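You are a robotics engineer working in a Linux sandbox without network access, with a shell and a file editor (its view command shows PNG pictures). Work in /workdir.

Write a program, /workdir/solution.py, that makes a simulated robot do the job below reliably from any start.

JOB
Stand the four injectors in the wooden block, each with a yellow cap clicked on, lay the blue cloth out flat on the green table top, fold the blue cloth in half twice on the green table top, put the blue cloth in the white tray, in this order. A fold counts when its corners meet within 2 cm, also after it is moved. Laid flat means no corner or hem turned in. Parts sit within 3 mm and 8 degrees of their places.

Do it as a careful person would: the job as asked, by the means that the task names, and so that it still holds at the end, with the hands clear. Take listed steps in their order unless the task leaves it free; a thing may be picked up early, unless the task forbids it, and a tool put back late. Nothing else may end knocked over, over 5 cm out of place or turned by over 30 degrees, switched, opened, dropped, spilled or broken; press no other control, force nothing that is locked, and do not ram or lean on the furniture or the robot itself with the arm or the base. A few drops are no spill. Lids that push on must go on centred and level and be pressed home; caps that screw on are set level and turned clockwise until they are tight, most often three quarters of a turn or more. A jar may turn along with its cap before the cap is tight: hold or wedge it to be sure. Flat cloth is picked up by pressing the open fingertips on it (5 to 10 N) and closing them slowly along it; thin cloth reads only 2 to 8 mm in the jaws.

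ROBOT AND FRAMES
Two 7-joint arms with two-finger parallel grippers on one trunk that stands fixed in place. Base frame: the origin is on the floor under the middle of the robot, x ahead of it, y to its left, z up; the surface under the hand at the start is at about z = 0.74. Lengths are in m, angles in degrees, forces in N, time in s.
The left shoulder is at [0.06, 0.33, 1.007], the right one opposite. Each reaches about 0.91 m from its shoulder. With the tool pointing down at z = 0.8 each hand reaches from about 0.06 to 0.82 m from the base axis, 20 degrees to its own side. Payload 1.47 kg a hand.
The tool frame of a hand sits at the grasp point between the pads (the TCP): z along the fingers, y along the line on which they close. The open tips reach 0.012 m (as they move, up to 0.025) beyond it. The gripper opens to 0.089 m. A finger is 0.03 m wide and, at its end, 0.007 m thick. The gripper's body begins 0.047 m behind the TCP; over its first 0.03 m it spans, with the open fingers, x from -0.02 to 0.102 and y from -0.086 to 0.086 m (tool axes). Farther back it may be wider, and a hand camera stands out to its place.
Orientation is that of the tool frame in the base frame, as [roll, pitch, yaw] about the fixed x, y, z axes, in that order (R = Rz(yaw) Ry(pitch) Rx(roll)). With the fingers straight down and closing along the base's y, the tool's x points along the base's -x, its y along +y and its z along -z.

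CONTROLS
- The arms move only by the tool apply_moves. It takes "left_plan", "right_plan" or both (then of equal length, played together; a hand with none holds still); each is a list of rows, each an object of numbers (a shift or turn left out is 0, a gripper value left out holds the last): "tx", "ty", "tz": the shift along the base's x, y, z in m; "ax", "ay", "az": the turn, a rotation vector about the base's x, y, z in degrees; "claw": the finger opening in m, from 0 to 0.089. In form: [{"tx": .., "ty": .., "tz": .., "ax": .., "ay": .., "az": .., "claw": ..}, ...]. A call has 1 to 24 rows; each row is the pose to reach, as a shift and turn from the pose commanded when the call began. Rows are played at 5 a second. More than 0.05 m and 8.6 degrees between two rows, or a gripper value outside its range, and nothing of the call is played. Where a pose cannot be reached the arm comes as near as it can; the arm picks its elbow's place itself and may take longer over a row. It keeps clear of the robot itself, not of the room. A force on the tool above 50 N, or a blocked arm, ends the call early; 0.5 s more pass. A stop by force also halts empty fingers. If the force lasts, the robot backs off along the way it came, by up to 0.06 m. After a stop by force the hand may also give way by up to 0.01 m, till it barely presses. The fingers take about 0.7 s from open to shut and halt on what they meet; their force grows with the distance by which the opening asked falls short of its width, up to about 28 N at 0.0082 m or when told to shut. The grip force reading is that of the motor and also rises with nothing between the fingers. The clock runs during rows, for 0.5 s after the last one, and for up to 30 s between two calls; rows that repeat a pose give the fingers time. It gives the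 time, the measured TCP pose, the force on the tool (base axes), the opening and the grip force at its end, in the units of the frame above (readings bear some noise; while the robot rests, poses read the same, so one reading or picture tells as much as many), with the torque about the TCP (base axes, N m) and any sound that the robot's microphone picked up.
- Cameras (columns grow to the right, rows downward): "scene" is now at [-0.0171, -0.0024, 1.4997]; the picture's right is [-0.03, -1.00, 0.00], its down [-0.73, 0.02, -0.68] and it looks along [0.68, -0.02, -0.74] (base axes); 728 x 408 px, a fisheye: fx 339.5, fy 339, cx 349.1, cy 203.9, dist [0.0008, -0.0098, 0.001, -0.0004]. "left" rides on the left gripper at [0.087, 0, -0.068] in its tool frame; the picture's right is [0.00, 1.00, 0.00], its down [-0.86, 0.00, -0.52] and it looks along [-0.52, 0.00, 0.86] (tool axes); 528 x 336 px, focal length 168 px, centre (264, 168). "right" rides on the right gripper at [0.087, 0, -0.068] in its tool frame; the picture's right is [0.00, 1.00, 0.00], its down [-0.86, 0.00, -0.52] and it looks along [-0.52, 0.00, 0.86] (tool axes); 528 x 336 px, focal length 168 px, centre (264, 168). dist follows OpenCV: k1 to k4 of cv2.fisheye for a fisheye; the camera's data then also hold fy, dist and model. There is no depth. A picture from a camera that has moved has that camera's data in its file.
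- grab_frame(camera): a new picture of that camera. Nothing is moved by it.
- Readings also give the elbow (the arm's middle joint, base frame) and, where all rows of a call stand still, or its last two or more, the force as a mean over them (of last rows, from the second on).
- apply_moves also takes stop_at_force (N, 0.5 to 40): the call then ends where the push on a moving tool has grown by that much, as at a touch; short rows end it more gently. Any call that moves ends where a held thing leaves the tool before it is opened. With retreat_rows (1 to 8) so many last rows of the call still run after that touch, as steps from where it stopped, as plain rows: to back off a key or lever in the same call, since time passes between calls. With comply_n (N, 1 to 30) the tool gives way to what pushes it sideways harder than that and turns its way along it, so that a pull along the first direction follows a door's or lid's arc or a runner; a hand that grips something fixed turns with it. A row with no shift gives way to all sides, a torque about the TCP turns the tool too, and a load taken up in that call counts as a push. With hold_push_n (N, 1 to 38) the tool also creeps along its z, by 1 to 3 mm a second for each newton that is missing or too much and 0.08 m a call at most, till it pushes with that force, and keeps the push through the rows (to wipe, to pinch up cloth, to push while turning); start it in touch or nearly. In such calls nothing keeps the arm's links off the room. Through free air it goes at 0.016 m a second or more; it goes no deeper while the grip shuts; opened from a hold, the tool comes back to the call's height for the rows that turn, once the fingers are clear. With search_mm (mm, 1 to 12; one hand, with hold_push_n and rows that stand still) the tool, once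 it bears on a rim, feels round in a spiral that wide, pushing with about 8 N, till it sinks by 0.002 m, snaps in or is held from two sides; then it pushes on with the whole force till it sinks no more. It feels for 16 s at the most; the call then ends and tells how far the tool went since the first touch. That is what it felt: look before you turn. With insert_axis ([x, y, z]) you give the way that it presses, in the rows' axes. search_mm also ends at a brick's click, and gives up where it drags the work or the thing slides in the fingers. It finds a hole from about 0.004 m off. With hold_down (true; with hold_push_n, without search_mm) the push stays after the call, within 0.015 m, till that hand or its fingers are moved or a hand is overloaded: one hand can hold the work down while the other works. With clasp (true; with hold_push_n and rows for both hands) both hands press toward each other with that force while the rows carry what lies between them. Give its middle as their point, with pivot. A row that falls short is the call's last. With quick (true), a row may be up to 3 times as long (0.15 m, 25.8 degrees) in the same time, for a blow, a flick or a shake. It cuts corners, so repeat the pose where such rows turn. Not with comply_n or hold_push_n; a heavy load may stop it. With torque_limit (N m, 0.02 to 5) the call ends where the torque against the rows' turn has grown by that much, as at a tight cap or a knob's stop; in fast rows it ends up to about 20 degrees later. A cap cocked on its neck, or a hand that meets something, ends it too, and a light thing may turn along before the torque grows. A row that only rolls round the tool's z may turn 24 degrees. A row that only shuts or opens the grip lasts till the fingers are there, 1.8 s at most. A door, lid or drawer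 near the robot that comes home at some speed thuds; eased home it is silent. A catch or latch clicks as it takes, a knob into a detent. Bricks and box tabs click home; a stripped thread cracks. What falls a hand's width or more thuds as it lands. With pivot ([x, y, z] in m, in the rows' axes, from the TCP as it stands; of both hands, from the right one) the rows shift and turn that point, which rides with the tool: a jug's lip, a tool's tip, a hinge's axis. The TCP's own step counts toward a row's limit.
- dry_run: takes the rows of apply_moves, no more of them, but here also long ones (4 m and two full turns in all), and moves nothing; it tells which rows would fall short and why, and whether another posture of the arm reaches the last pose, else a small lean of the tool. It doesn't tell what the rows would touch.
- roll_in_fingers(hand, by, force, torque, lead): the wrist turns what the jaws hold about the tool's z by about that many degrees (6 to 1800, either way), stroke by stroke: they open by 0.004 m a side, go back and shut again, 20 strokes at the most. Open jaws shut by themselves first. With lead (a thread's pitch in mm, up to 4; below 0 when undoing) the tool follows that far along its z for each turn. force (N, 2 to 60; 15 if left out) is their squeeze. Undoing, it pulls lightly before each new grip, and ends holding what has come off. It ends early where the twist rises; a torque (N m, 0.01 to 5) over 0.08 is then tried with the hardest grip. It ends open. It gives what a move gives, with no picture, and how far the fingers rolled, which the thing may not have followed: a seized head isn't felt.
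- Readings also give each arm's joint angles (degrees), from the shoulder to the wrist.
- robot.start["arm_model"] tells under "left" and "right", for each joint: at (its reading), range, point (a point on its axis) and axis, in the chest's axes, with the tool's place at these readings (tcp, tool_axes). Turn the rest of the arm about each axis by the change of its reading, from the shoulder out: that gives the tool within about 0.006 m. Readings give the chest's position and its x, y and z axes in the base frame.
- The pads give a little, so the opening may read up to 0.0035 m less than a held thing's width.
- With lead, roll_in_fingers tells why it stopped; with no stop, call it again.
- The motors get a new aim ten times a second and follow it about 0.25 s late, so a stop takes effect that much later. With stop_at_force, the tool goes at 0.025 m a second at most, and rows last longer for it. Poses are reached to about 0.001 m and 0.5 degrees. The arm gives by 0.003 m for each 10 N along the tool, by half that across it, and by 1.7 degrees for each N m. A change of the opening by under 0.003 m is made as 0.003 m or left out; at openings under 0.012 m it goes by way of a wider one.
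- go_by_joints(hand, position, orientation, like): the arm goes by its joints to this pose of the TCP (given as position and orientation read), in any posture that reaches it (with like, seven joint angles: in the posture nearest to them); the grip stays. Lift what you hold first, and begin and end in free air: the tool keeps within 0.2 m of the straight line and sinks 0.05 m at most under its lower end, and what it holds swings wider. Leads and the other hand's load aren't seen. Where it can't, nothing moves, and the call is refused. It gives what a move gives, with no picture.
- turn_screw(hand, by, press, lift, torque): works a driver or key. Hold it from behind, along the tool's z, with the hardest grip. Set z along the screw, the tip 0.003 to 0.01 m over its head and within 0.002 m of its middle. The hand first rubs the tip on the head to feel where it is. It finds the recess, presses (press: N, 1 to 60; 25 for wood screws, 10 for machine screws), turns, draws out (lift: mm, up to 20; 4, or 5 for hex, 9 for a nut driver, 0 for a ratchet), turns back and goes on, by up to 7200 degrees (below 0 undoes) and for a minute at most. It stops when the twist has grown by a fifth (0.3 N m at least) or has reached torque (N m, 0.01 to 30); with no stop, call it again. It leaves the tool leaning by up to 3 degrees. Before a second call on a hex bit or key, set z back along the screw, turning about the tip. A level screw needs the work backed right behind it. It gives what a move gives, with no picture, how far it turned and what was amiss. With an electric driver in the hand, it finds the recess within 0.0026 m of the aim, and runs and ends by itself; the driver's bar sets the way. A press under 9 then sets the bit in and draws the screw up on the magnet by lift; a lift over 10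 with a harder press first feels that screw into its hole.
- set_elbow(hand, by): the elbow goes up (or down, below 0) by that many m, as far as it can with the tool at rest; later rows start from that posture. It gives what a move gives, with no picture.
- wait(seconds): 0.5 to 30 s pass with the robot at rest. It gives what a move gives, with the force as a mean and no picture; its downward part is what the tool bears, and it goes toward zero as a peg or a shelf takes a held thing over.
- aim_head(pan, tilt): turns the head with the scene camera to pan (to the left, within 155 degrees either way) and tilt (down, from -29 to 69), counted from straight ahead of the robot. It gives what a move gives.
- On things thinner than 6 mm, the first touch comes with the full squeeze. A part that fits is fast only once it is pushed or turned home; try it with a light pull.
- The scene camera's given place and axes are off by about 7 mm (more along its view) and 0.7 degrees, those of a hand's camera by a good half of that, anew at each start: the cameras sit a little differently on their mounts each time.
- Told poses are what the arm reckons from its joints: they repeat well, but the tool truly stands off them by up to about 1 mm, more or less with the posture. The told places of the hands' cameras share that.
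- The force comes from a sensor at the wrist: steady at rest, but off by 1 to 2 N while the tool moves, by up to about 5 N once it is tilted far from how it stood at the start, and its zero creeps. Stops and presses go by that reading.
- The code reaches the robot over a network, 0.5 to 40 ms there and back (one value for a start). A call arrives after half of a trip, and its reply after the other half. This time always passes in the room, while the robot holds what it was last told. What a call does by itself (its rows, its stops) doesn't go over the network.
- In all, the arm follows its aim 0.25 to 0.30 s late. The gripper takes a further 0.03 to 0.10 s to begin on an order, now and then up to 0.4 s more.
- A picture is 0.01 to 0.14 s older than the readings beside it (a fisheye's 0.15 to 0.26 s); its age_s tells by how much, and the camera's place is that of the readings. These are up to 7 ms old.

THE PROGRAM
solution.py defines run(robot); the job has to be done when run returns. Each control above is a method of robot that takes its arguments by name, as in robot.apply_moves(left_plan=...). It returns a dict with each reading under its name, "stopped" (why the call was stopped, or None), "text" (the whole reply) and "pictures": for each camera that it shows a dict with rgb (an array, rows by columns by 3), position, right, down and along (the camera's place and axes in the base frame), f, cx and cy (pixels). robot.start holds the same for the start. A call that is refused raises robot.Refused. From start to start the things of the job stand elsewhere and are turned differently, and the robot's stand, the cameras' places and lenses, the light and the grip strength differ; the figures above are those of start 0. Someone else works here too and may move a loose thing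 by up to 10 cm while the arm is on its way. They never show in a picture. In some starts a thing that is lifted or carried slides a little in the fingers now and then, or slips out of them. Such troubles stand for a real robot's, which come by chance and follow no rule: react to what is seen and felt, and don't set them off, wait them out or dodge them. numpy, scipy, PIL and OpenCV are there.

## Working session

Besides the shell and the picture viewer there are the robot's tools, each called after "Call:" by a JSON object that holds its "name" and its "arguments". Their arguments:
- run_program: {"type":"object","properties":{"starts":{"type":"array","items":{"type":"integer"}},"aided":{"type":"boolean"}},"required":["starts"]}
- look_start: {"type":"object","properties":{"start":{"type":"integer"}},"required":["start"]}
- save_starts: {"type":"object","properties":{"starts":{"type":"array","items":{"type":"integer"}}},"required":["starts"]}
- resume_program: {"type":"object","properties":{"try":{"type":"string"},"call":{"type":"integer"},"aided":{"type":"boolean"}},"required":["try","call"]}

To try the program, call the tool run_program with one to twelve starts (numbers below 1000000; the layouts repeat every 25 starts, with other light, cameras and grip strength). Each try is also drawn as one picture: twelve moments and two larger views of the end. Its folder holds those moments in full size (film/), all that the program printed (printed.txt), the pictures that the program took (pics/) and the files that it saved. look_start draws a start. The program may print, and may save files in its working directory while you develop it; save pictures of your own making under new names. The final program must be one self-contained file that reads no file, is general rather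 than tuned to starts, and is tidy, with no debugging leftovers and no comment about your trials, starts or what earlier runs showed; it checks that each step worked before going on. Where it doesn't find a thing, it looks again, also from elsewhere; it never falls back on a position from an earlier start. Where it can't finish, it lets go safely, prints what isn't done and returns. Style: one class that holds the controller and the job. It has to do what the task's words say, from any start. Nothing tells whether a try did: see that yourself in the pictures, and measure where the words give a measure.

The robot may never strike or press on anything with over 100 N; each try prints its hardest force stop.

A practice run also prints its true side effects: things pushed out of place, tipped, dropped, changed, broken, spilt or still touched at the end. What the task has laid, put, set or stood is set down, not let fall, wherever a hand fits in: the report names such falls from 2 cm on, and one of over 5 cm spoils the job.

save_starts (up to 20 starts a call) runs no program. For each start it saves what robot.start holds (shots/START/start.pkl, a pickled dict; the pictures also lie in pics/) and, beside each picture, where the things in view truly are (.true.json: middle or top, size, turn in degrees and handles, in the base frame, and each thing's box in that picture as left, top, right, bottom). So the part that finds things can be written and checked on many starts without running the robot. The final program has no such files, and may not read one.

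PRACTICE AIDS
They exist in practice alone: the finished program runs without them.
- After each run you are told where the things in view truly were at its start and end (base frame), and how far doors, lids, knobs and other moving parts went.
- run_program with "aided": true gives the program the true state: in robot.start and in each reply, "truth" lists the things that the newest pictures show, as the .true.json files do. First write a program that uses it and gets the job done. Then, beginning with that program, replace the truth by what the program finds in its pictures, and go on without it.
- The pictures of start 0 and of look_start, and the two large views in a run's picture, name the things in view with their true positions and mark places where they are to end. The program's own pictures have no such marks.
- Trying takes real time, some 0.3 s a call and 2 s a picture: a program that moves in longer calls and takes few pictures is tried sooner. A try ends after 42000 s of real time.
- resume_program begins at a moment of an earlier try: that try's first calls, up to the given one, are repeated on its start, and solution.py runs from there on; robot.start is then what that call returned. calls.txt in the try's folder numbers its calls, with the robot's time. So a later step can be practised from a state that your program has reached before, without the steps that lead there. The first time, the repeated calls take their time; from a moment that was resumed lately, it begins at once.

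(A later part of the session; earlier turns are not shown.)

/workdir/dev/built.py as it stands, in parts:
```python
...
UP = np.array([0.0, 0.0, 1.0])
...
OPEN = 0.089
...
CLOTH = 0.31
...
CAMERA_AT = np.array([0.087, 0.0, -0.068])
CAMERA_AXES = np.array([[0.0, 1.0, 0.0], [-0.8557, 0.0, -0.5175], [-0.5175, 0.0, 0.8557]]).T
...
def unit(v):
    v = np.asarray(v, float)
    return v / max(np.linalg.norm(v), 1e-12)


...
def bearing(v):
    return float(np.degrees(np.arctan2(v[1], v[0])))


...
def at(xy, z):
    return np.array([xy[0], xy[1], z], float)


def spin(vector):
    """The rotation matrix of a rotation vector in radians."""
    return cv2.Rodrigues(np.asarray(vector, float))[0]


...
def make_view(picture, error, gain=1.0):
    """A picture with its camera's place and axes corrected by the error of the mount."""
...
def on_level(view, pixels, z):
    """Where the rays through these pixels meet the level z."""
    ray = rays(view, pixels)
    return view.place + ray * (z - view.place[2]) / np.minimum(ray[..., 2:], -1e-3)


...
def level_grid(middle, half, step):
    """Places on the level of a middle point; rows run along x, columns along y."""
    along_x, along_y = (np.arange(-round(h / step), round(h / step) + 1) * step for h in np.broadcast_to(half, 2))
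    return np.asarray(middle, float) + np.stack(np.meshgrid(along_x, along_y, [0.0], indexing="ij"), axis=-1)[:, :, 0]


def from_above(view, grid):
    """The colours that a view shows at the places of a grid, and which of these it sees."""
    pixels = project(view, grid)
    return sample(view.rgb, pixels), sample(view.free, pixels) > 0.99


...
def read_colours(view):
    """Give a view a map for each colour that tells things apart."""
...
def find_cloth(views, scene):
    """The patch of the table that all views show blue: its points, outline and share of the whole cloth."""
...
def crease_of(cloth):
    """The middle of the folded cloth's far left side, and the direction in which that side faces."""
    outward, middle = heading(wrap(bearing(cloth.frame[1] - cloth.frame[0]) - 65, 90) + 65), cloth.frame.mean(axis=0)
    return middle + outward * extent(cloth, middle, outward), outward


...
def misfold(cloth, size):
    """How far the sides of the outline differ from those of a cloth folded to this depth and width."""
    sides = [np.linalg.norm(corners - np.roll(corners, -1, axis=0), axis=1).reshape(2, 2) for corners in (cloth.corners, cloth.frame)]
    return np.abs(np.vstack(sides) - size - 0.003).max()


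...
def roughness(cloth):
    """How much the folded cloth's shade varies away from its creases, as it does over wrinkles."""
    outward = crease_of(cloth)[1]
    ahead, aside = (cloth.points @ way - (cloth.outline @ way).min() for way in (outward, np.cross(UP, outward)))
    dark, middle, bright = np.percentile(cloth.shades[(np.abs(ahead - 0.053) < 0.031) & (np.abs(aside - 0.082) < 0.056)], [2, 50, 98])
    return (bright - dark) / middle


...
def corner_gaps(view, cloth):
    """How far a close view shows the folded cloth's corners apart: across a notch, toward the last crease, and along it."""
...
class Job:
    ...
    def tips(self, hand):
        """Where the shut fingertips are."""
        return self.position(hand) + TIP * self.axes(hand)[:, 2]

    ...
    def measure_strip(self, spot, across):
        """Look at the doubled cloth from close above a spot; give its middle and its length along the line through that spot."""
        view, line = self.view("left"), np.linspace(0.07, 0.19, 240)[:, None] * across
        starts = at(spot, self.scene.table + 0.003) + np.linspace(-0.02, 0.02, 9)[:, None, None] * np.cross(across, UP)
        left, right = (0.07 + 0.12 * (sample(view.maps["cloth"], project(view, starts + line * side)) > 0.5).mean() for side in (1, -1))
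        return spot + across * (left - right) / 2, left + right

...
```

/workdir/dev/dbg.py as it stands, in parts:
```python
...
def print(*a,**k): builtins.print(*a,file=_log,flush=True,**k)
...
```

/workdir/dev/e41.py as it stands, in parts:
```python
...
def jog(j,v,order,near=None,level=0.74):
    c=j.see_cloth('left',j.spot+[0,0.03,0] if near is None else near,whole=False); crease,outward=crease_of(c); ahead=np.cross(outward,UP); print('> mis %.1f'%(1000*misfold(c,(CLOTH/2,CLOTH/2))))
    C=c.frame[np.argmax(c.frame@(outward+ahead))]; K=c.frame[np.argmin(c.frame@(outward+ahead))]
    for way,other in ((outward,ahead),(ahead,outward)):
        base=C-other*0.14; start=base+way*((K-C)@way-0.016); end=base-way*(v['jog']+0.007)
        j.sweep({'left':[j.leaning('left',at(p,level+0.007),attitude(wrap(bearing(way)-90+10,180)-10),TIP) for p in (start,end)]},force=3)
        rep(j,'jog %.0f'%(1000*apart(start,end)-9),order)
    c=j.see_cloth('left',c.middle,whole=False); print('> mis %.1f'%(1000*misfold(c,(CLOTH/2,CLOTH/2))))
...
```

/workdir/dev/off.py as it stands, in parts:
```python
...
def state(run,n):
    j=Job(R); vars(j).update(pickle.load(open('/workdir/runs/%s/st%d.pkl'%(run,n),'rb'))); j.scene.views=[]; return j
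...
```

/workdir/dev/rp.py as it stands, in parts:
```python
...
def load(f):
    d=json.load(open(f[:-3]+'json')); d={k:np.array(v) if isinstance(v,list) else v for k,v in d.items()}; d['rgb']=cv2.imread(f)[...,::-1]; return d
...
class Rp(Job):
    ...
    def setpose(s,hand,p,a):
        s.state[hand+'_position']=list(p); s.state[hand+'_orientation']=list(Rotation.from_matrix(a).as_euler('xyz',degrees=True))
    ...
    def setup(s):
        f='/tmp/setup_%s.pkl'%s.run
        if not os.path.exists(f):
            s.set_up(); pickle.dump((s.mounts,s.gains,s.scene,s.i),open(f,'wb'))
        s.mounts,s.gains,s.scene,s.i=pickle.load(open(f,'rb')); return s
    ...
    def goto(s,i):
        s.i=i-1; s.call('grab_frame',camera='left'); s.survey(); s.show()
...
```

```bash
cd /workdir; cat > /tmp/r2.py <<'E'
exec(open('/workdir/dev/rp.py').read())
DEBUG=2
j=Rp(sys.argv[1]).setup(); j.goto(int(sys.argv[2]))
E
python3 /tmp/r2.py 159_start18 127 | grep -v '(pic' | cut -c1-200 | head -24; python3 /tmp/r2.py 159_start20 16 | grep 'try cap' | cut -c1-200 | tail -8
cat > dev/mont.py <<'E'
import sys,glob,os,cv2,numpy as np
run=sys.argv[1]; sc=float(sys.argv[2]); cols=int(sys.argv[3])
F=sorted((f for f in glob.glob('/workdir/runs/%s/pics/*.png'%run) if not os.path.basename(f).startswith('000')),key=lambda f:int(os.path.basename(f).split('_')[0]))
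I=[]
for a in sys.argv[4:]:
    I+=list(range(int(a.split(':')[0]),int(a.split(':')[1]),int((a.split(':')+[1])[2]))) if ':' in a else [int(a)]
ims=[]
for i in I:
    im=cv2.resize(cv2.imread(F[i]),None,fx=sc,fy=sc,interpolation=cv2.INTER_AREA if sc<1 else cv2.INTER_CUBIC); cv2.putText(im,'%d %s'%(i%len(F),os.path.basename(F[i])[:-4]),(3,12),0,.4,(0,255,255),1); ims.append(im)
while len(ims)%cols: ims.append(ims[0]*0)
cv2.imwrite('/workdir/pics/m.png',np.vstack([np.hstack(ims[i:i+cols]) for i in range(0,len(ims),cols)]))
E
python3 dev/mont.py 159_start20 1 3 684 686 687 695 696 697
```

```text
   try injector [ 0.4363 -0.0014  0.7524] [-0.636  -0.7717  0.    ] mis 0.30 False 2 0 268
   try injector [ 0.4299 -0.0071  0.7524] [0.6488 0.761  0.    ] mis 0.28 False 0 167 273
   try injector [ 0.4297 -0.0074  0.7524] [0.6492 0.7606 0.    ] mis 0.27 False 1 100 275
   try injector [ 0.4308 -0.0072  0.7594] [ 0.6207  0.7495 -0.2304] mis 0.27 False 2 17 262
   try injector [ 0.4296 -0.0073  0.7524] [0.6512 0.7589 0.    ] mis 0.27 False 1 112 265
   try injector [0.531  0.1085 0.7524] [-0.9801  0.1984  0.    ] mis 0.63 False 0 224 222
   try injector [ 0.43   -0.0069  0.7524] [0.6489 0.7608 0.    ] mis 0.28 False 0 178 263
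   try injector [ 0.5063 -0.063   0.7524] [-0.7338  0.6793  0.    ] mis 0.80 False 1 67 228
   try injector [ 0.4296 -0.0075  0.7524] [0.6502 0.7598 0.    ] mis 0.27 False 0 156 283
   try cap [0.4437 0.1312 0.747 ] [0. 0. 1.] mis 0.20 True 3 6 285
   try cap [0.5101 0.1898 0.7485] [-0.2664 -0.9639 -0.    ] mis 0.23 True 3 54 240
   try cap [0.3104 0.3948 0.759 ] [0. 0. 1.] mis 0.08 True 4 119 366
   try cap [0.5051 0.0706 0.747 ] [0. 0. 1.] mis 0.18 True 2 62 227
   try injector [ 0.4363 -0.0014  0.7524] [-0.636  -0.7717  0.    ] mis 0.30 False 2 0 268
   try injector [ 0.4299 -0.0071  0.7524] [0.6488 0.761  0.    ] mis 0.28 False 0 167 273
   try injector [ 0.4297 -0.0074  0.7524] [0.6492 0.7606 0.    ] mis 0.27 False 1 100 275
   try injector [0.5593 0.4969 0.7477] [0.0734 0.9918 0.1043] mis 0.52 False 7 251 275
   try injector [0.5424 0.4983 0.7659] [-0.5451  0.7285  0.4148] mis 0.42 False 7 270 272
   try injector [ 0.4308 -0.0072  0.7594] [ 0.6207  0.7495 -0.2304] mis 0.27 False 2 17 262
   try injector [ 0.4296 -0.0073  0.7524] [0.6512 0.7589 0.    ] mis 0.27 False 1 112 265
   try injector [0.542  0.0725 0.7524] [-0.9478  0.3189  0.    ] mis 0.87 False 0 224 222
   try injector [ 0.43   -0.0069  0.7524] [0.6489 0.7608 0.    ] mis 0.28 False 0 178 263
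   try cap [0.3105 0.3947 0.759 ] [0. 0. 1.] mis 0.12 True 7 214 452
   try cap [0.4439 0.1313 0.747 ] [0. 0. 1.] mis 0.18 True 3 6 285
   try cap [0.5211 0.3232 0.759 ] [0. 0. 1.] mis 0.05 True 1 72 331
   try cap [0.5129 0.4182 0.759 ] [0. 0. 1.] mis 0.14 True 3 254 305
   try cap [0.641  0.3531 0.759 ] [0. 0. 1.] mis 0.15 True 0 112 166
   try cap [0.5211 0.3231 0.759 ] [0. 0. 1.] mis 0.07 True 1 72 331
   try cap [0.641  0.3531 0.759 ] [0. 0. 1.] mis 0.12 True 8 42 202
   try cap [0.513  0.4181 0.759 ] [0. 0. 1.] mis 0.13 True 3 254 305
   try cap [0.521  0.3232 0.759 ] [0. 0. 1.] mis 0.06 True 8 20 284
   try cap [0.6732 0.3549 0.759 ] [0. 0. 1.] mis 0.85 False 0 111 156
```

View /workdir/pics/m.png

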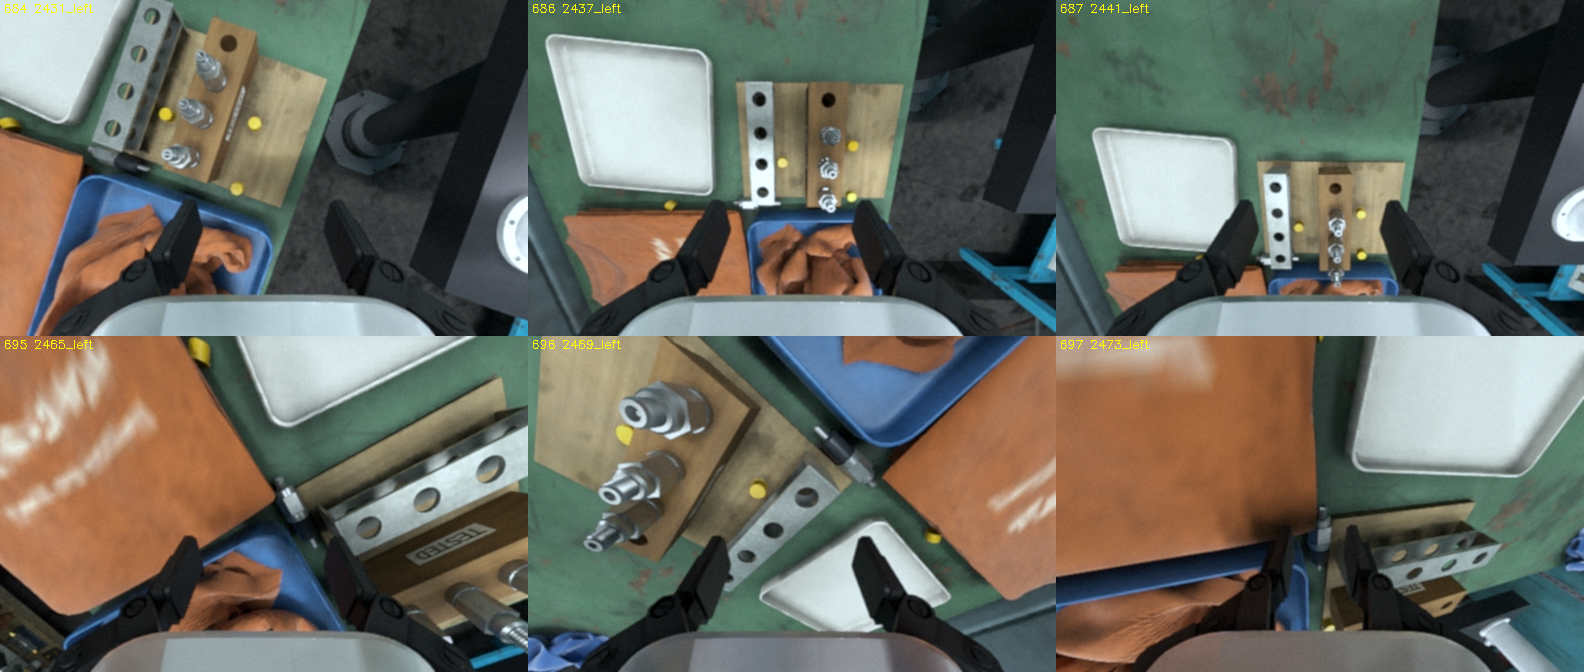

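```bash
cd /workdir; python3 - <<'E'
import json,glob,os,numpy as np
from scipy.spatial.transform import Rotation as R
L=[l.split() for l in open('runs/159_start20/calls.txt')]
F=sorted((f for f in glob.glob('runs/159_start20/pics/*.json') if not os.path.basename(f).startswith('000')),key=lambda f:int(os.path.basename(f).split('_')[0]))
G=[i for i,l in enumerate(L) if l[-1]=='grab_frame']; print(len(G),len(F))
CA=np.array([[0.0, 1.0, 0.0], [-0.8557, 0.0, -0.5175], [-0.5175, 0.0, 0.8557]]).T
for s in [29,43,57,68]+list(range(82,460,14)):
    i=s-1; p=json.load(open(F[i])); a=np.array([p['right'],p['down'],p['along']]).T@CA.T; t=np.array(p['position'])-a@[.087,0,-.068]+a[:,2]*.04
    print(i,G[i]+1,t.round(4),R.from_matrix(a@np.diag([1,-1,-1])).as_euler('ZYX',degrees=True).round(),[round(float(L[k][1])-float(L[k-1][1]),1) for k in range(G[i]+1,G[i+1]-1)])
E
python3 dev/mont.py 159_start23 1 3 22 23 96 99 100 101; cp pics/m.png pics/m23.png; python3 dev/mont.py 159_start18 1 3 127 128 136
```

```text
712 712
28 96 [0.581  0.2765 0.8239] [-90. -15.  -0.] [5.2]
42 138 [0.6805 0.2173 0.8219] [-70.   3.   1.] [3.4]
56 182 [0.6799 0.2147 0.8193] [105.  -1.   0.] [2.7, 1.1, 3.2, 1.7, 5.0, 3.9, 0.9, 1.5, 4.5]
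67 223 [0.6982 0.1303 0.8898] [-90. -15.   0.] [11.4, 2.6, 0.9, 3.2, 1.3, 3.4, 3.8, 1.0, 1.5, 5.1]
81 275 [0.4828 0.3173 0.7828] [-76. -30.  -0.] [2.9, 1.0, 1.9, 4.2, 2.5, 4.9, 5.4, 2.5, 0.9, 1.6, 4.2]
95 330 [0.697  0.4359 0.7704] [91. -0.  4.] [2.1, 0.8, 1.5, 5.1, 1.7]
109 380 [0.6977 0.4382 0.7705] [-88.   0.  -4.] [2.1, 0.8, 1.5, 3.1]
123 428 [0.6967 0.436  0.7703] [92.  0.  4.] [2.2, 0.8, 1.5, 5.0, 1.8]
137 479 [0.6979 0.4388 0.7704] [-89.   0.  -4.] [2.1, 0.9, 1.5, 3.1]
151 528 [0.7254 0.4439 0.7732] [  2.  -0. -15.] [1.4, 0.7, 1.6, 3.8]
165 575 [0.696  0.4359 0.7702] [92. -0.  4.] [2.3, 0.8, 1.5, 5.0, 1.8]
179 625 [0.698  0.4379 0.7701] [-88.   0.  -4.] [2.3, 0.7, 1.6, 3.0]
193 672 [0.726  0.4439 0.7734] [  2.   0. -15.] [1.5, 0.7, 1.6, 3.8]
207 719 [0.6968 0.4356 0.7696] [92.  0.  4.] [2.1, 0.7, 1.6, 5.0, 1.7]
221 768 [0.6978 0.4389 0.7701] [-88.   0.  -4.] [2.1, 0.8, 1.5, 3.1]
235 815 [0.7255 0.4438 0.7732] [  2.  -0. -15.] [1.4, 0.7, 1.6, 3.8]
249 862 [0.6973 0.4359 0.7705] [92.  0.  4.] [2.1, 0.8, 1.5, 5.0, 1.8]
263 912 [0.6977 0.4388 0.7703] [-88.   0.  -4.] [2.2, 0.7, 1.6, 3.0]
277 959 [0.7245 0.4444 0.7736] [  2.   0. -15.] [1.4, 0.7, 1.6, 3.8]
291 1006 [0.6974 0.4353 0.7701] [92.  0.  4.] [2.2, 0.8, 1.5, 5.0, 2.0]
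305 1055 [0.6982 0.438  0.7701] [-89.  -0.  -4.] [2.2, 0.7, 1.6, 3.0]
319 1102 [0.7257 0.444  0.7738] [  2.  -0. -15.] [1.5, 0.7, 1.6, 3.8]
333 1149 [0.6975 0.4354 0.7702] [91.  0.  4.] [2.2, 0.7, 1.6, 5.0, 1.8]
347 1199 [0.6977 0.4386 0.7702] [-88.  -0.  -4.] [2.0, 0.7, 1.6, 3.0]
361 1246 [0.726  0.4439 0.7732] [  2.  -0. -15.] [1.5, 0.7, 1.5, 3.9]
375 1293 [0.6963 0.4363 0.7699] [92. -0.  4.] [2.1, 0.7, 1.6, 5.0, 2.0]
389 1342 [0.6978 0.4389 0.7699] [-88.  -0.  -4.] [2.0, 0.7, 1.6, 3.0]
403 1389 [0.7251 0.4443 0.7735] [  2.   0. -15.] [1.5, 0.7, 1.6, 4.0]
417 1436 [0.6973 0.4364 0.7703] [92. -0.  4.] [2.2, 0.7, 1.6, 5.0, 1.9]
431 1486 [0.6976 0.4385 0.7705] [-88.   0.  -4.] [2.1, 0.8, 1.5, 3.1]
445 1533 [0.7253 0.4441 0.7736] [  2.   0. -15.] [1.4, 0.7, 1.6, 3.8]
```

View /workdir/pics/m23.png

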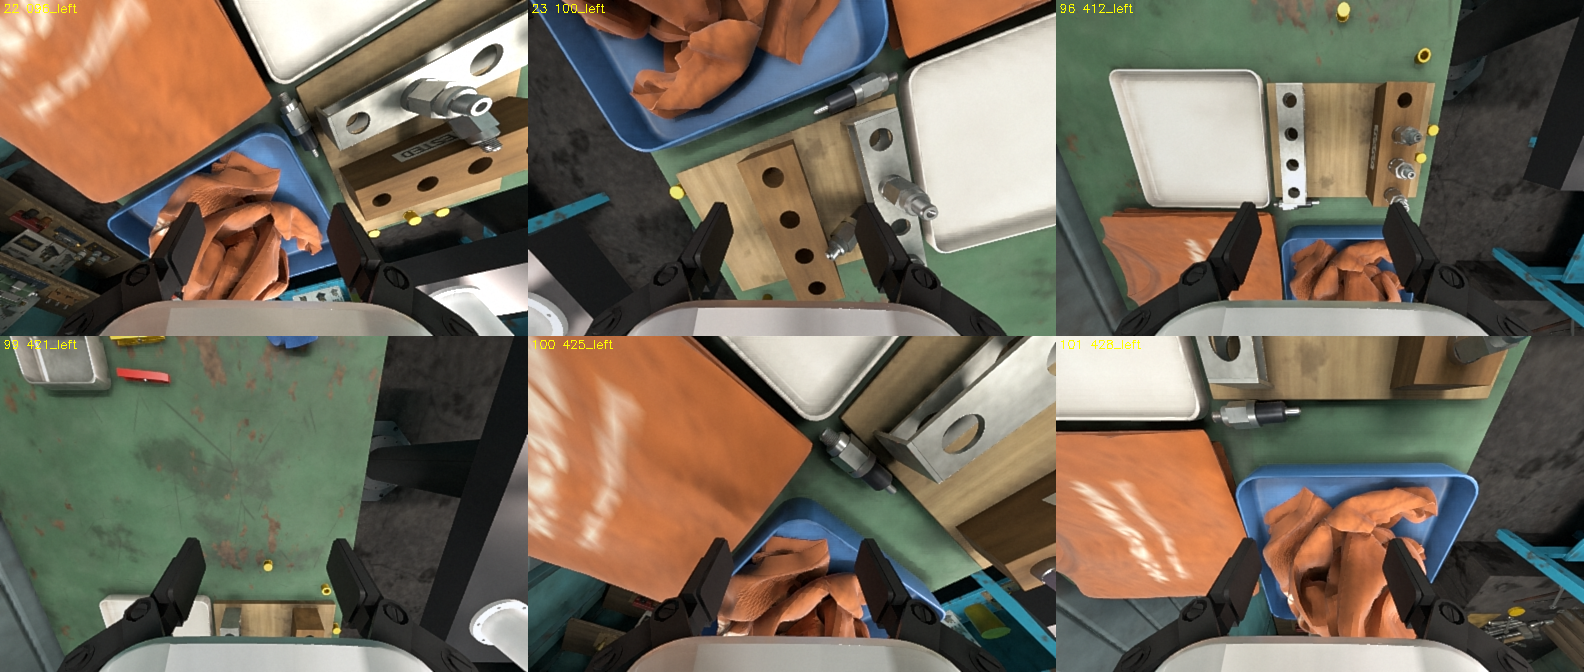

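View /workdir/pics/m.png

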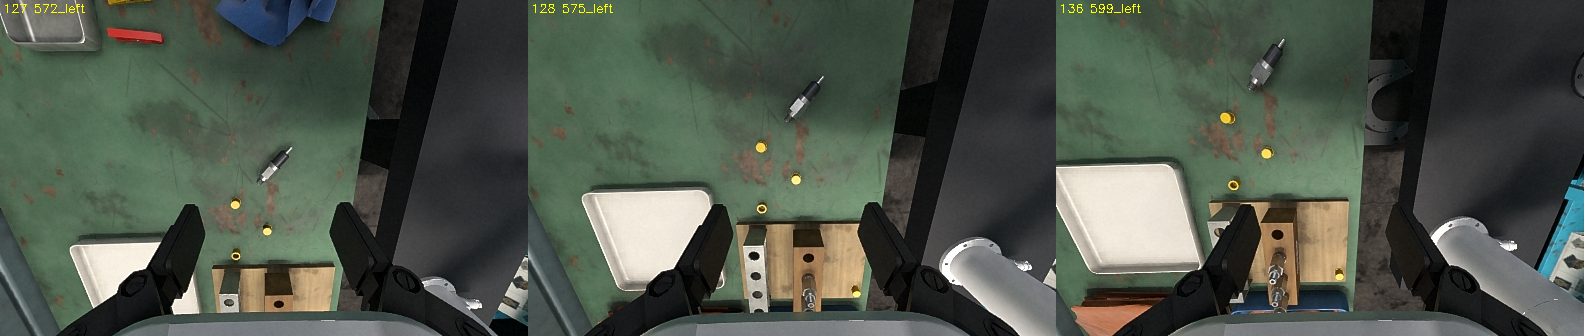

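```bash
cd /workdir; cat > dev/cm2.py <<'E'
exec(open('/workdir/dev/rp.py').read())
ims=[]
for run in sys.argv[2:]:
    j=Rp(run); P=[json.load(open(f[:-3]+'json')) for f in j.files]
    first=[i for i,f in enumerate(j.files) if i>16 and 'right' in f][0]
    mid=at(np.array(P[first+1]['position'])+[-0.05,0.065,0],0.745); row=[]; i=first+2
    while i<len(P):
        z=P[i]['position'][2]; pair=z>1.0 and i+1<len(P) and P[i+1]['position'][2]>1.0
        if pair: i+=1
        v=make_view(load(j.files[i]),np.zeros(6))
        c=mid if 'right' in j.files[i] else at(on_level(v,[264,130],0.745),0.745)
        if pair: 
            im=from_above(v,level_grid(c,0.22,0.004))[0]
            im=cv2.resize(np.clip(im*(150/np.percentile(im,80)),0,255).astype(np.uint8)[::-1,::-1,::-1],(100,100)).copy(); cv2.putText(im,'%s:%d'%(run[-2:],i),(1,9),0,.33,(0,255,255),1); row.append(im)
        i+=1
    n=int(sys.argv[1])
    while len(row)%n: row.append(row[0]*0)
    ims+=row
cv2.imwrite('/workdir/pics/m.png',np.vstack([np.hstack(ims[i:i+n]) for i in range(0,len(ims),n)]))
E
python3 dev/cm2.py 16 159_start15 159_start17 159_start22
```

```text
(no output)
```

View /workdir/pics/m.png

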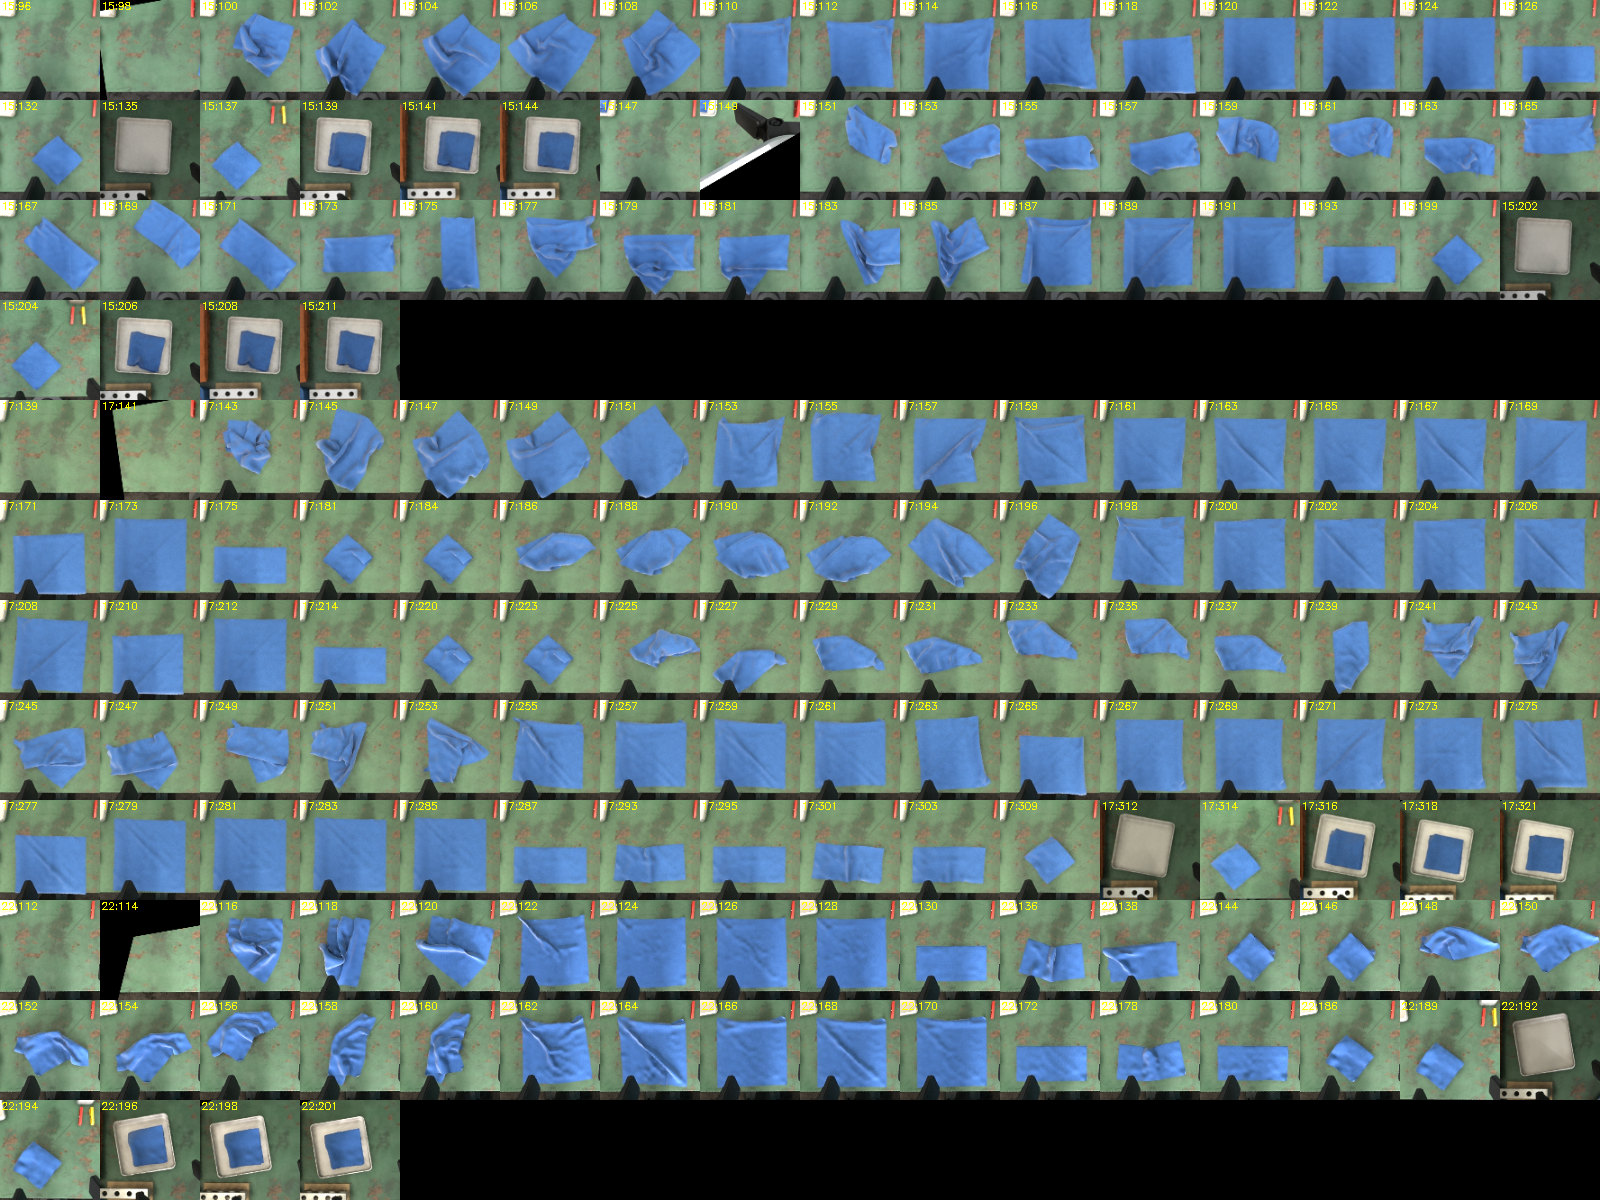

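```bash
cd /workdir; cat > dev/cm3.py <<'E'
exec(open('/workdir/dev/rp.py').read())
ims=[]; DEBUG=0
for run in sys.argv[1:]:
    j=Rp(run).setup(); P=[json.load(open(f[:-3]+'json')) for f in j.files]; Z=[p['position'][2] for p in P]
    first=[i for i,f in enumerate(j.files) if i>16 and 'right' in f][0]
    def V(i):
        h='right' if 'right' in j.files[i] else 'left'; return read_colours(make_view(load(j.files[i]),j.mounts[h],j.gains[h]))
    for i in range(first+4,len(P)):
        if Z[i]<1.0 and Z[i-1]>1.0 and (i+1==len(P) or Z[i+1]>1.0):
            c=find_cloth([V(i-2),V(i-1)],j.scene); v=V(i); g=corner_gaps(v,c)
            o=crease_of(c)[1]; ahead,aside=c.outline@o,c.outline@np.cross(UP,o); rear=aside[ahead<ahead.min()+0.07]
            fl=np.array([np.hypot(ahead-ahead.min(),aside-rear.max()).min()-.008,np.ptp(ahead)-CLOTH/2-.0125,np.ptp(rear)-CLOTH/2-.015])*1000
            print(run,i,'call',os.path.basename(j.files[i]),'gaps',np.round(np.array(g)*1000),'wr %.2f'%roughness(c),'flush',fl.round(1),'mis %.1f'%(1000*misfold(c,(CLOTH/2,CLOTH/2))))
            G=c.middle+level_grid(np.zeros(3),0.11,0.001)@spin([0,0,np.radians(bearing(o))]).T
            im=from_above(v,G)[0]; im=np.clip(im*(170/np.percentile(im[...,2],70)),0,255).astype(np.uint8)[::-1,::-1,::-1].copy(); cv2.putText(im,'%s:%d'%(run[-2:],i),(1,11),0,.4,(0,255,255),1); ims.append(im)
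pickle.dump(ims,open('/tmp/ims_%s.pkl'%sys.argv[1],'wb'))
E
(python3 dev/cm3.py 159_start15 159_start17 159_start16 159_start21 > /tmp/a.txt & python3 dev/cm3.py 159_start19 159_start22 159_start24 > /tmp/b.txt; wait); cat /tmp/a.txt /tmp/b.txt; python3 - <<'E'
import pickle,cv2,numpy as np
ims=pickle.load(open('/tmp/ims_159_start15.pkl','rb'))+pickle.load(open('/tmp/ims_159_start19.pkl','rb')); n=7
while len(ims)%n: ims.append(ims[0]*0)
cv2.imwrite('/workdir/pics/m.png',np.vstack([np.hstack(ims[i:i+n]) for i in range(0,len(ims),n)]))
E
```

```text
159_start15 133 call 761_left.png gaps [9. 0. 9.] wr 0.24 flush [-0.6 -3.8 -5.8] mis 9.4
159_start15 142 call 803_left.png gaps [0. 9. 9.] wr 0.13 flush [ -4.6 -12.6  -3.1] mis 18.7
159_start15 145 call 824_left.png gaps [ 0.  0. 18.] wr 0.13 flush [  6.9 -13.4  -3.1] mis 21.9
159_start15 200 call 1298_left.png gaps [15.  0.  9.] wr 0.21 flush [ 0.5 -5.1 -5.7] mis 6.5
159_start15 209 call 1339_left.png gaps [17.  0.  9.] wr 0.24 flush [  0.8 -14.1  -6.2] mis 22.6
159_start15 212 call 1360_left.png gaps [14.  0. 12.] wr 0.21 flush [  2.6 -12.1  -4.8] mis 22.6
159_start17 182 call 1008_left.png gaps [ 9.  0. 27.] wr 0.22 flush [-1.8 -2.8 -9. ] mis 7.1
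159_start17 221 call 1316_left.png gaps [ 0.  0. 37.] wr 0.26 flush [ -4.5  -4.6 -10.5] mis 7.9
159_start17 310 call 2014_left.png gaps [0. 0. 0.] wr 0.21 flush [ -2.1 -11.   -8.1] mis 10.8
159_start17 319 call 2053_left.png gaps [ 0. 11.  0.] wr 0.12 flush [ -3.   -9.4 -12. ] mis 15.2
159_start17 322 call 2075_left.png gaps [0. 0. 0.] wr 0.09 flush [ -2.8 -12.5 -11.9] mis 13.1
159_start16 148 call 866_left.png gaps [0. 9. 0.] wr 0.24 flush [-0.2 -1.7 -8. ] mis 7.8
159_start16 157 call 907_left.png gaps [0. 9. 0.] wr 0.09 flush [ -1.  -11.9  -8.8] mis 13.5
159_start16 160 call 929_left.png gaps [0. 0. 0.] wr 0.11 flush [ -0.9 -10.5 -11.1] mis 15.1
159_start21 134 call 808_left.png gaps [0. 0. 0.] wr 0.26 flush [-2.7 -3.1 -6.8] mis 6.4
159_start21 143 call 849_left.png gaps [ 0. 13.  0.] wr 0.06 flush [ -0.7 -11.8  -9. ] mis 13.1
159_start21 146 call 871_left.png gaps [0. 9. 0.] wr 0.06 flush [ -2.8 -14.3 -10.7] mis 13.3
159_start19 194 call 1058_left.png gaps [16. 12.  0.] wr 0.18 flush [ 4.5  1.4 -7.7] mis 10.9
159_start19 197 call 1081_left.png gaps [17. 12.  0.] wr 0.15 flush [ 4.8 -0.3 -7.9] mis 10.2
159_start19 200 call 1103_left.png gaps [14. 10.  0.] wr 0.15 flush [ 3.1 -1.  -8.2] mis 10.2
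159_start19 249 call 1531_left.png gaps [0. 0. 0.] wr 0.27 flush [-1.8 -1.3 -8.1] mis 8.2
159_start19 258 call 1575_left.png gaps [0. 0. 0.] wr 0.30 flush [ -0.7 -12.7  -9.3] mis 14.0
159_start19 261 call 1596_left.png gaps [0. 0. 0.] wr 0.30 flush [ -1.3 -11.4 -11.3] mis 18.0
159_start19 308 call 1984_left.png gaps [0. 9. 9.] wr 0.36 flush [ 0.  -3.5 -1.7] mis 10.3
159_start19 317 call 2028_left.png gaps [0. 0. 9.] wr 0.25 flush [ -0.8 -15.5  -6. ] mis 15.8
159_start19 320 call 2050_left.png gaps [0. 0. 9.] wr 0.23 flush [ -0.8 -15.5  -6. ] mis 17.8
159_start22 187 call 1117_left.png gaps [12. 14.  0.] wr 0.34 flush [  0.7  -1.7 -12.1] mis 15.6
159_start22 190 call 1140_left.png gaps [0. 9. 0.] wr 0.26 flush [  0.8  -1.3 -10.4] mis 9.2
159_start22 199 call 1179_left.png gaps [13. 11. 10.] wr 0.26 flush [-0.1 -9.4 -7.6] mis 16.0
159_start22 202 call 1200_left.png gaps [0. 0. 0.] wr 0.22 flush [ 0.8 -8.7 -7.9] mis 21.1
159_start24 158 call 861_left.png gaps [ 0. 14.  9.] wr 0.16 flush [-3.6 -3.2 -7.5] mis 6.3
159_start24 161 call 884_left.png gaps [0. 0. 9.] wr 0.08 flush [-0.2 -3.2 -5.7] mis 6.3
159_start24 170 call 925_left.png gaps [ 0. 16.  0.] wr 0.08 flush [ -4.2 -12.3 -10.5] mis 14.4
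159_start24 173 call 946_left.png gaps [0. 9. 0.] wr 0.06 flush [ -4.9 -12.5 -11. ] mis 10.0
```

View /workdir/pics/m.png

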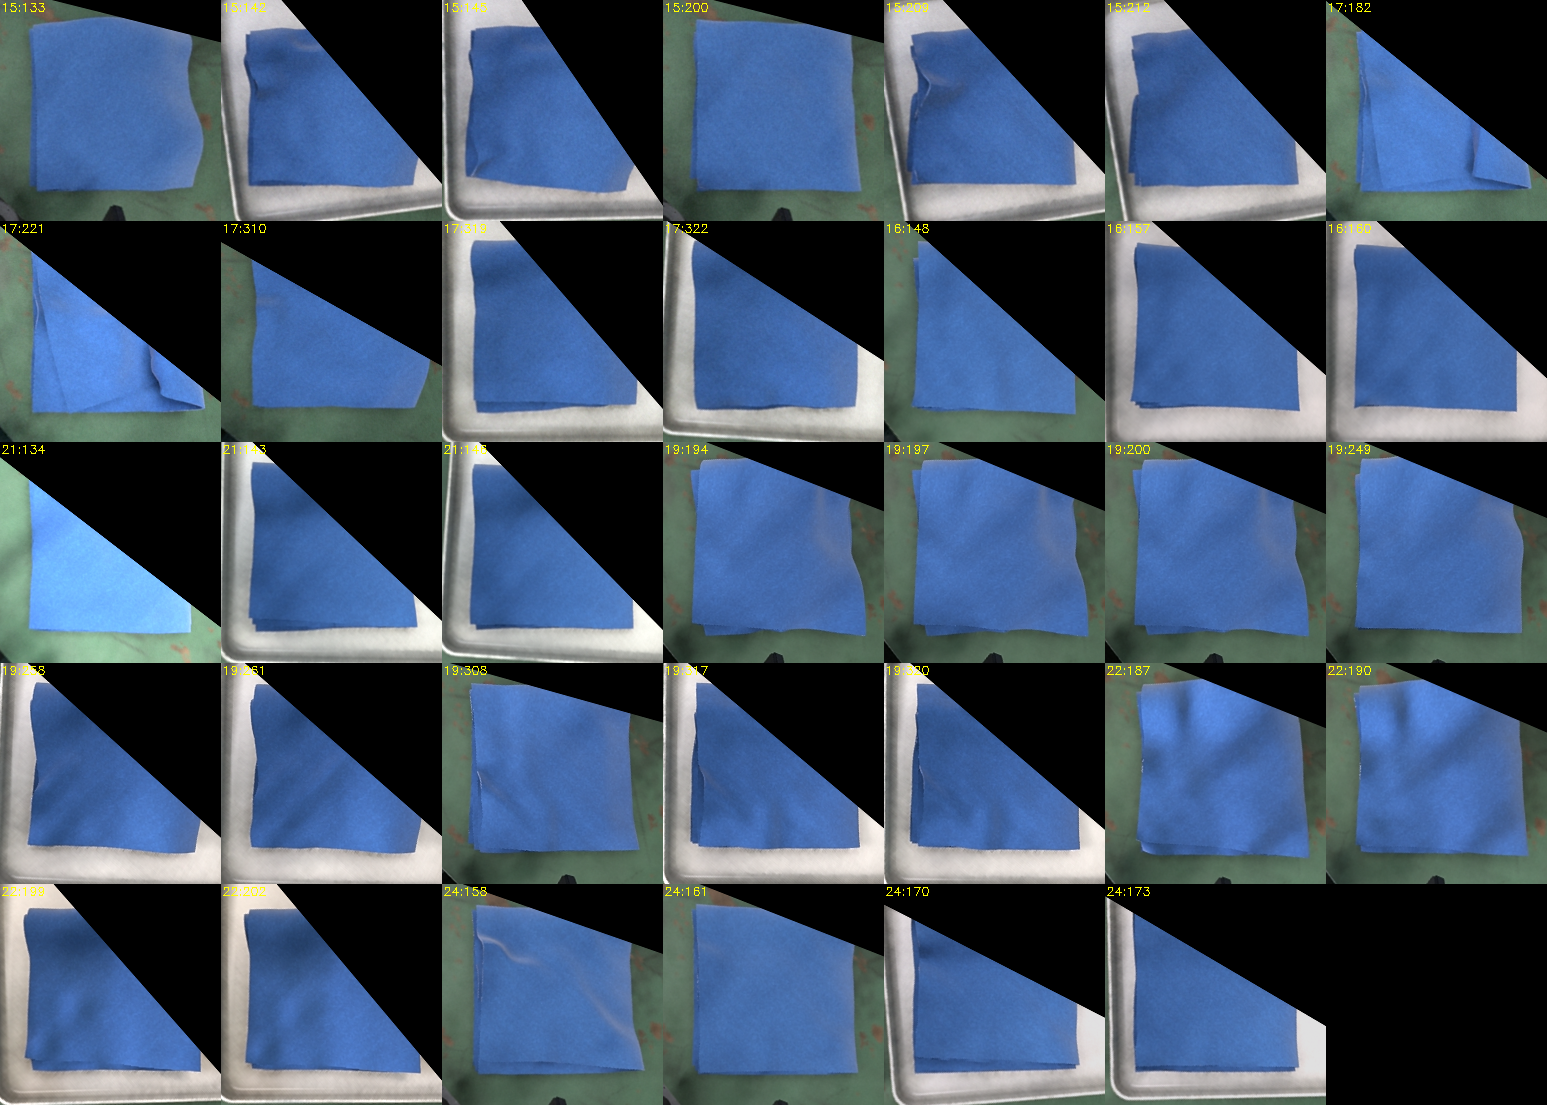

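```bash
cd /workdir; cat > dev/cm4.py <<'E'
exec(open('/workdir/dev/rp.py').read())
ims=[]; DEBUG=0
for run in sys.argv[1:]:
    j=Rp(run).setup(); P=[json.load(open(f[:-3]+'json')) for f in j.files]; Z=[p['position'][2] for p in P]
    first=[i for i,f in enumerate(j.files) if i>16 and 'right' in f][0]
    for i in range(first+4,len(P)-1):
        if Z[i]<1.0 and Z[i-1]<1.0 and Z[i+1]>1.0:
            out=[]
            for k in range(i-4,i+1):
                j.i=k; j.state['left_gripper_width']=0.005 if k==i else OPEN
                p=P[k]; a=np.array([p['right'],p['down'],p['along']]).T@CAMERA_AXES.T; j.setpose('left',p['position']-a@CAMERA_AT,a)
                across=unit(a[:,1]*[1,1,0])*np.sign(a[1,1]); m,L=j.measure_strip(j.tips('left'),across); out.append('%.0f/%.1f'%(L*1000,2000*(m-j.tips('left'))@across))
                if k>=i-1:
                    im=cv2.imread(j.files[k])[:250,60:-60]; im=cv2.resize(np.clip(im*(170/np.percentile(im[...,0],70)),0,255).astype(np.uint8),None,fx=.48,fy=.48,interpolation=cv2.INTER_AREA); cv2.putText(im,'%s:%d'%(run[-2:],k),(1,11),0,.4,(0,255,255),1); ims.append(im)
            print(run[-2:],i,*out)
n=8
while len(ims)%n: ims.append(ims[0]*0)
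cv2.imwrite('/workdir/pics/m.png',np.vstack([np.hstack(ims[i:i+n]) for i in range(0,len(ims),n)]))
E
python3 dev/cm4.py 159_start{15,16,17,19,21,22,24}; for f in runs/15[47]_*/log.txt; do echo -n "${f:5:12} "; awk '/CLOTH/{s=$7} /tray spare/{t="T"} / loop /{printf "[%s %s] ",$9,$11} / close /{printf "%s%s(%s %s %s) ",t,s,$3,$4,$5}' $f; echo; done
```

```text
154_start255 
157_start251 [-5.1 210] [0.6 192] [1.0 194] S45(n14 s20 a17) S47(n15 s12 a9) S48(n14 s14 a9) S48(n15 s12 a9) 
157_start252 [-5.3 196] [-3.5 195] S53(n0 s9 a0) TS56(n0 s0 a0) TS56(n0 s0 a0) 
157_start255 [1.4 198] S12(n0 s0 a9) TS5(n0 s0 a0) TS6(n0 s0 a0) 
157_start256 [5.8 220] [8.2 213] [-4.0 195] S19(n0 s0 a0) TS14(n0 s0 a0) TS14(n0 s0 a0) 
157_start300 [0.1 198] S15(n13 s0 a9) TS11(n0 s9 a9) TS11(n0 s0 a9) 
157_start303 [1.4 201] S18(n10 s0 a9) TS15(n0 s0 a0) TS14(n8 s0 a0) 
157_start306 [2.9 199] S26(n19 s20 a11) S21(n17 s19 a12) S15(n10 s12 a0) S16(n13 s13 a0) TS25(n19 s19 a0) TS16(n0 s9 a0) 
157_start307 [-0.3 202] S13(n0 s9 a0) TS10(n0 s9 a0) TS7(n0 s0 a0) 
157_start308 [-2.7 203] S13(n0 s0 a0) TS10(n0 s9 a0) TS7(n0 s0 a0) 
157_start311 [-3.6 196] S14(n0 s0 a0) TS21(n0 s14 a0) TS20(n0 s9 a9) 
157_start312 [-1.0 201] S12(n9 s0 a9) TS12(n0 s9 a0) TS8(n0 s0 a0) 
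157_start314 [-0.9 201] S13(n13 s0 a9) TS10(n0 s9 a9) TS10(n0 s0 a9) Traceback (most recent call last):
  File "/workdir/dev/cm4.py", line 12, in <module>
    across=unit(a[:,1]*[1,1,0])*np.sign(a[1,1]); m,L=j.measure_strip(j.tips('left'),across); out.append('%.0f/%.1f'%(L*1000,2000*(m-j.tips('left'))@across))
                                                     ~~~~~~~~~~~~~~~^^^^^^^^^^^^^^^^^^^^^^^
  File "<string>", line 2092, in measure_strip
  File "<string>", line 1186, in view
  File "<string>", line 18, in call
AssertionError: ({'camera': 'left'}, '/workdir/runs/159_start15/pics/712_right.png')
```

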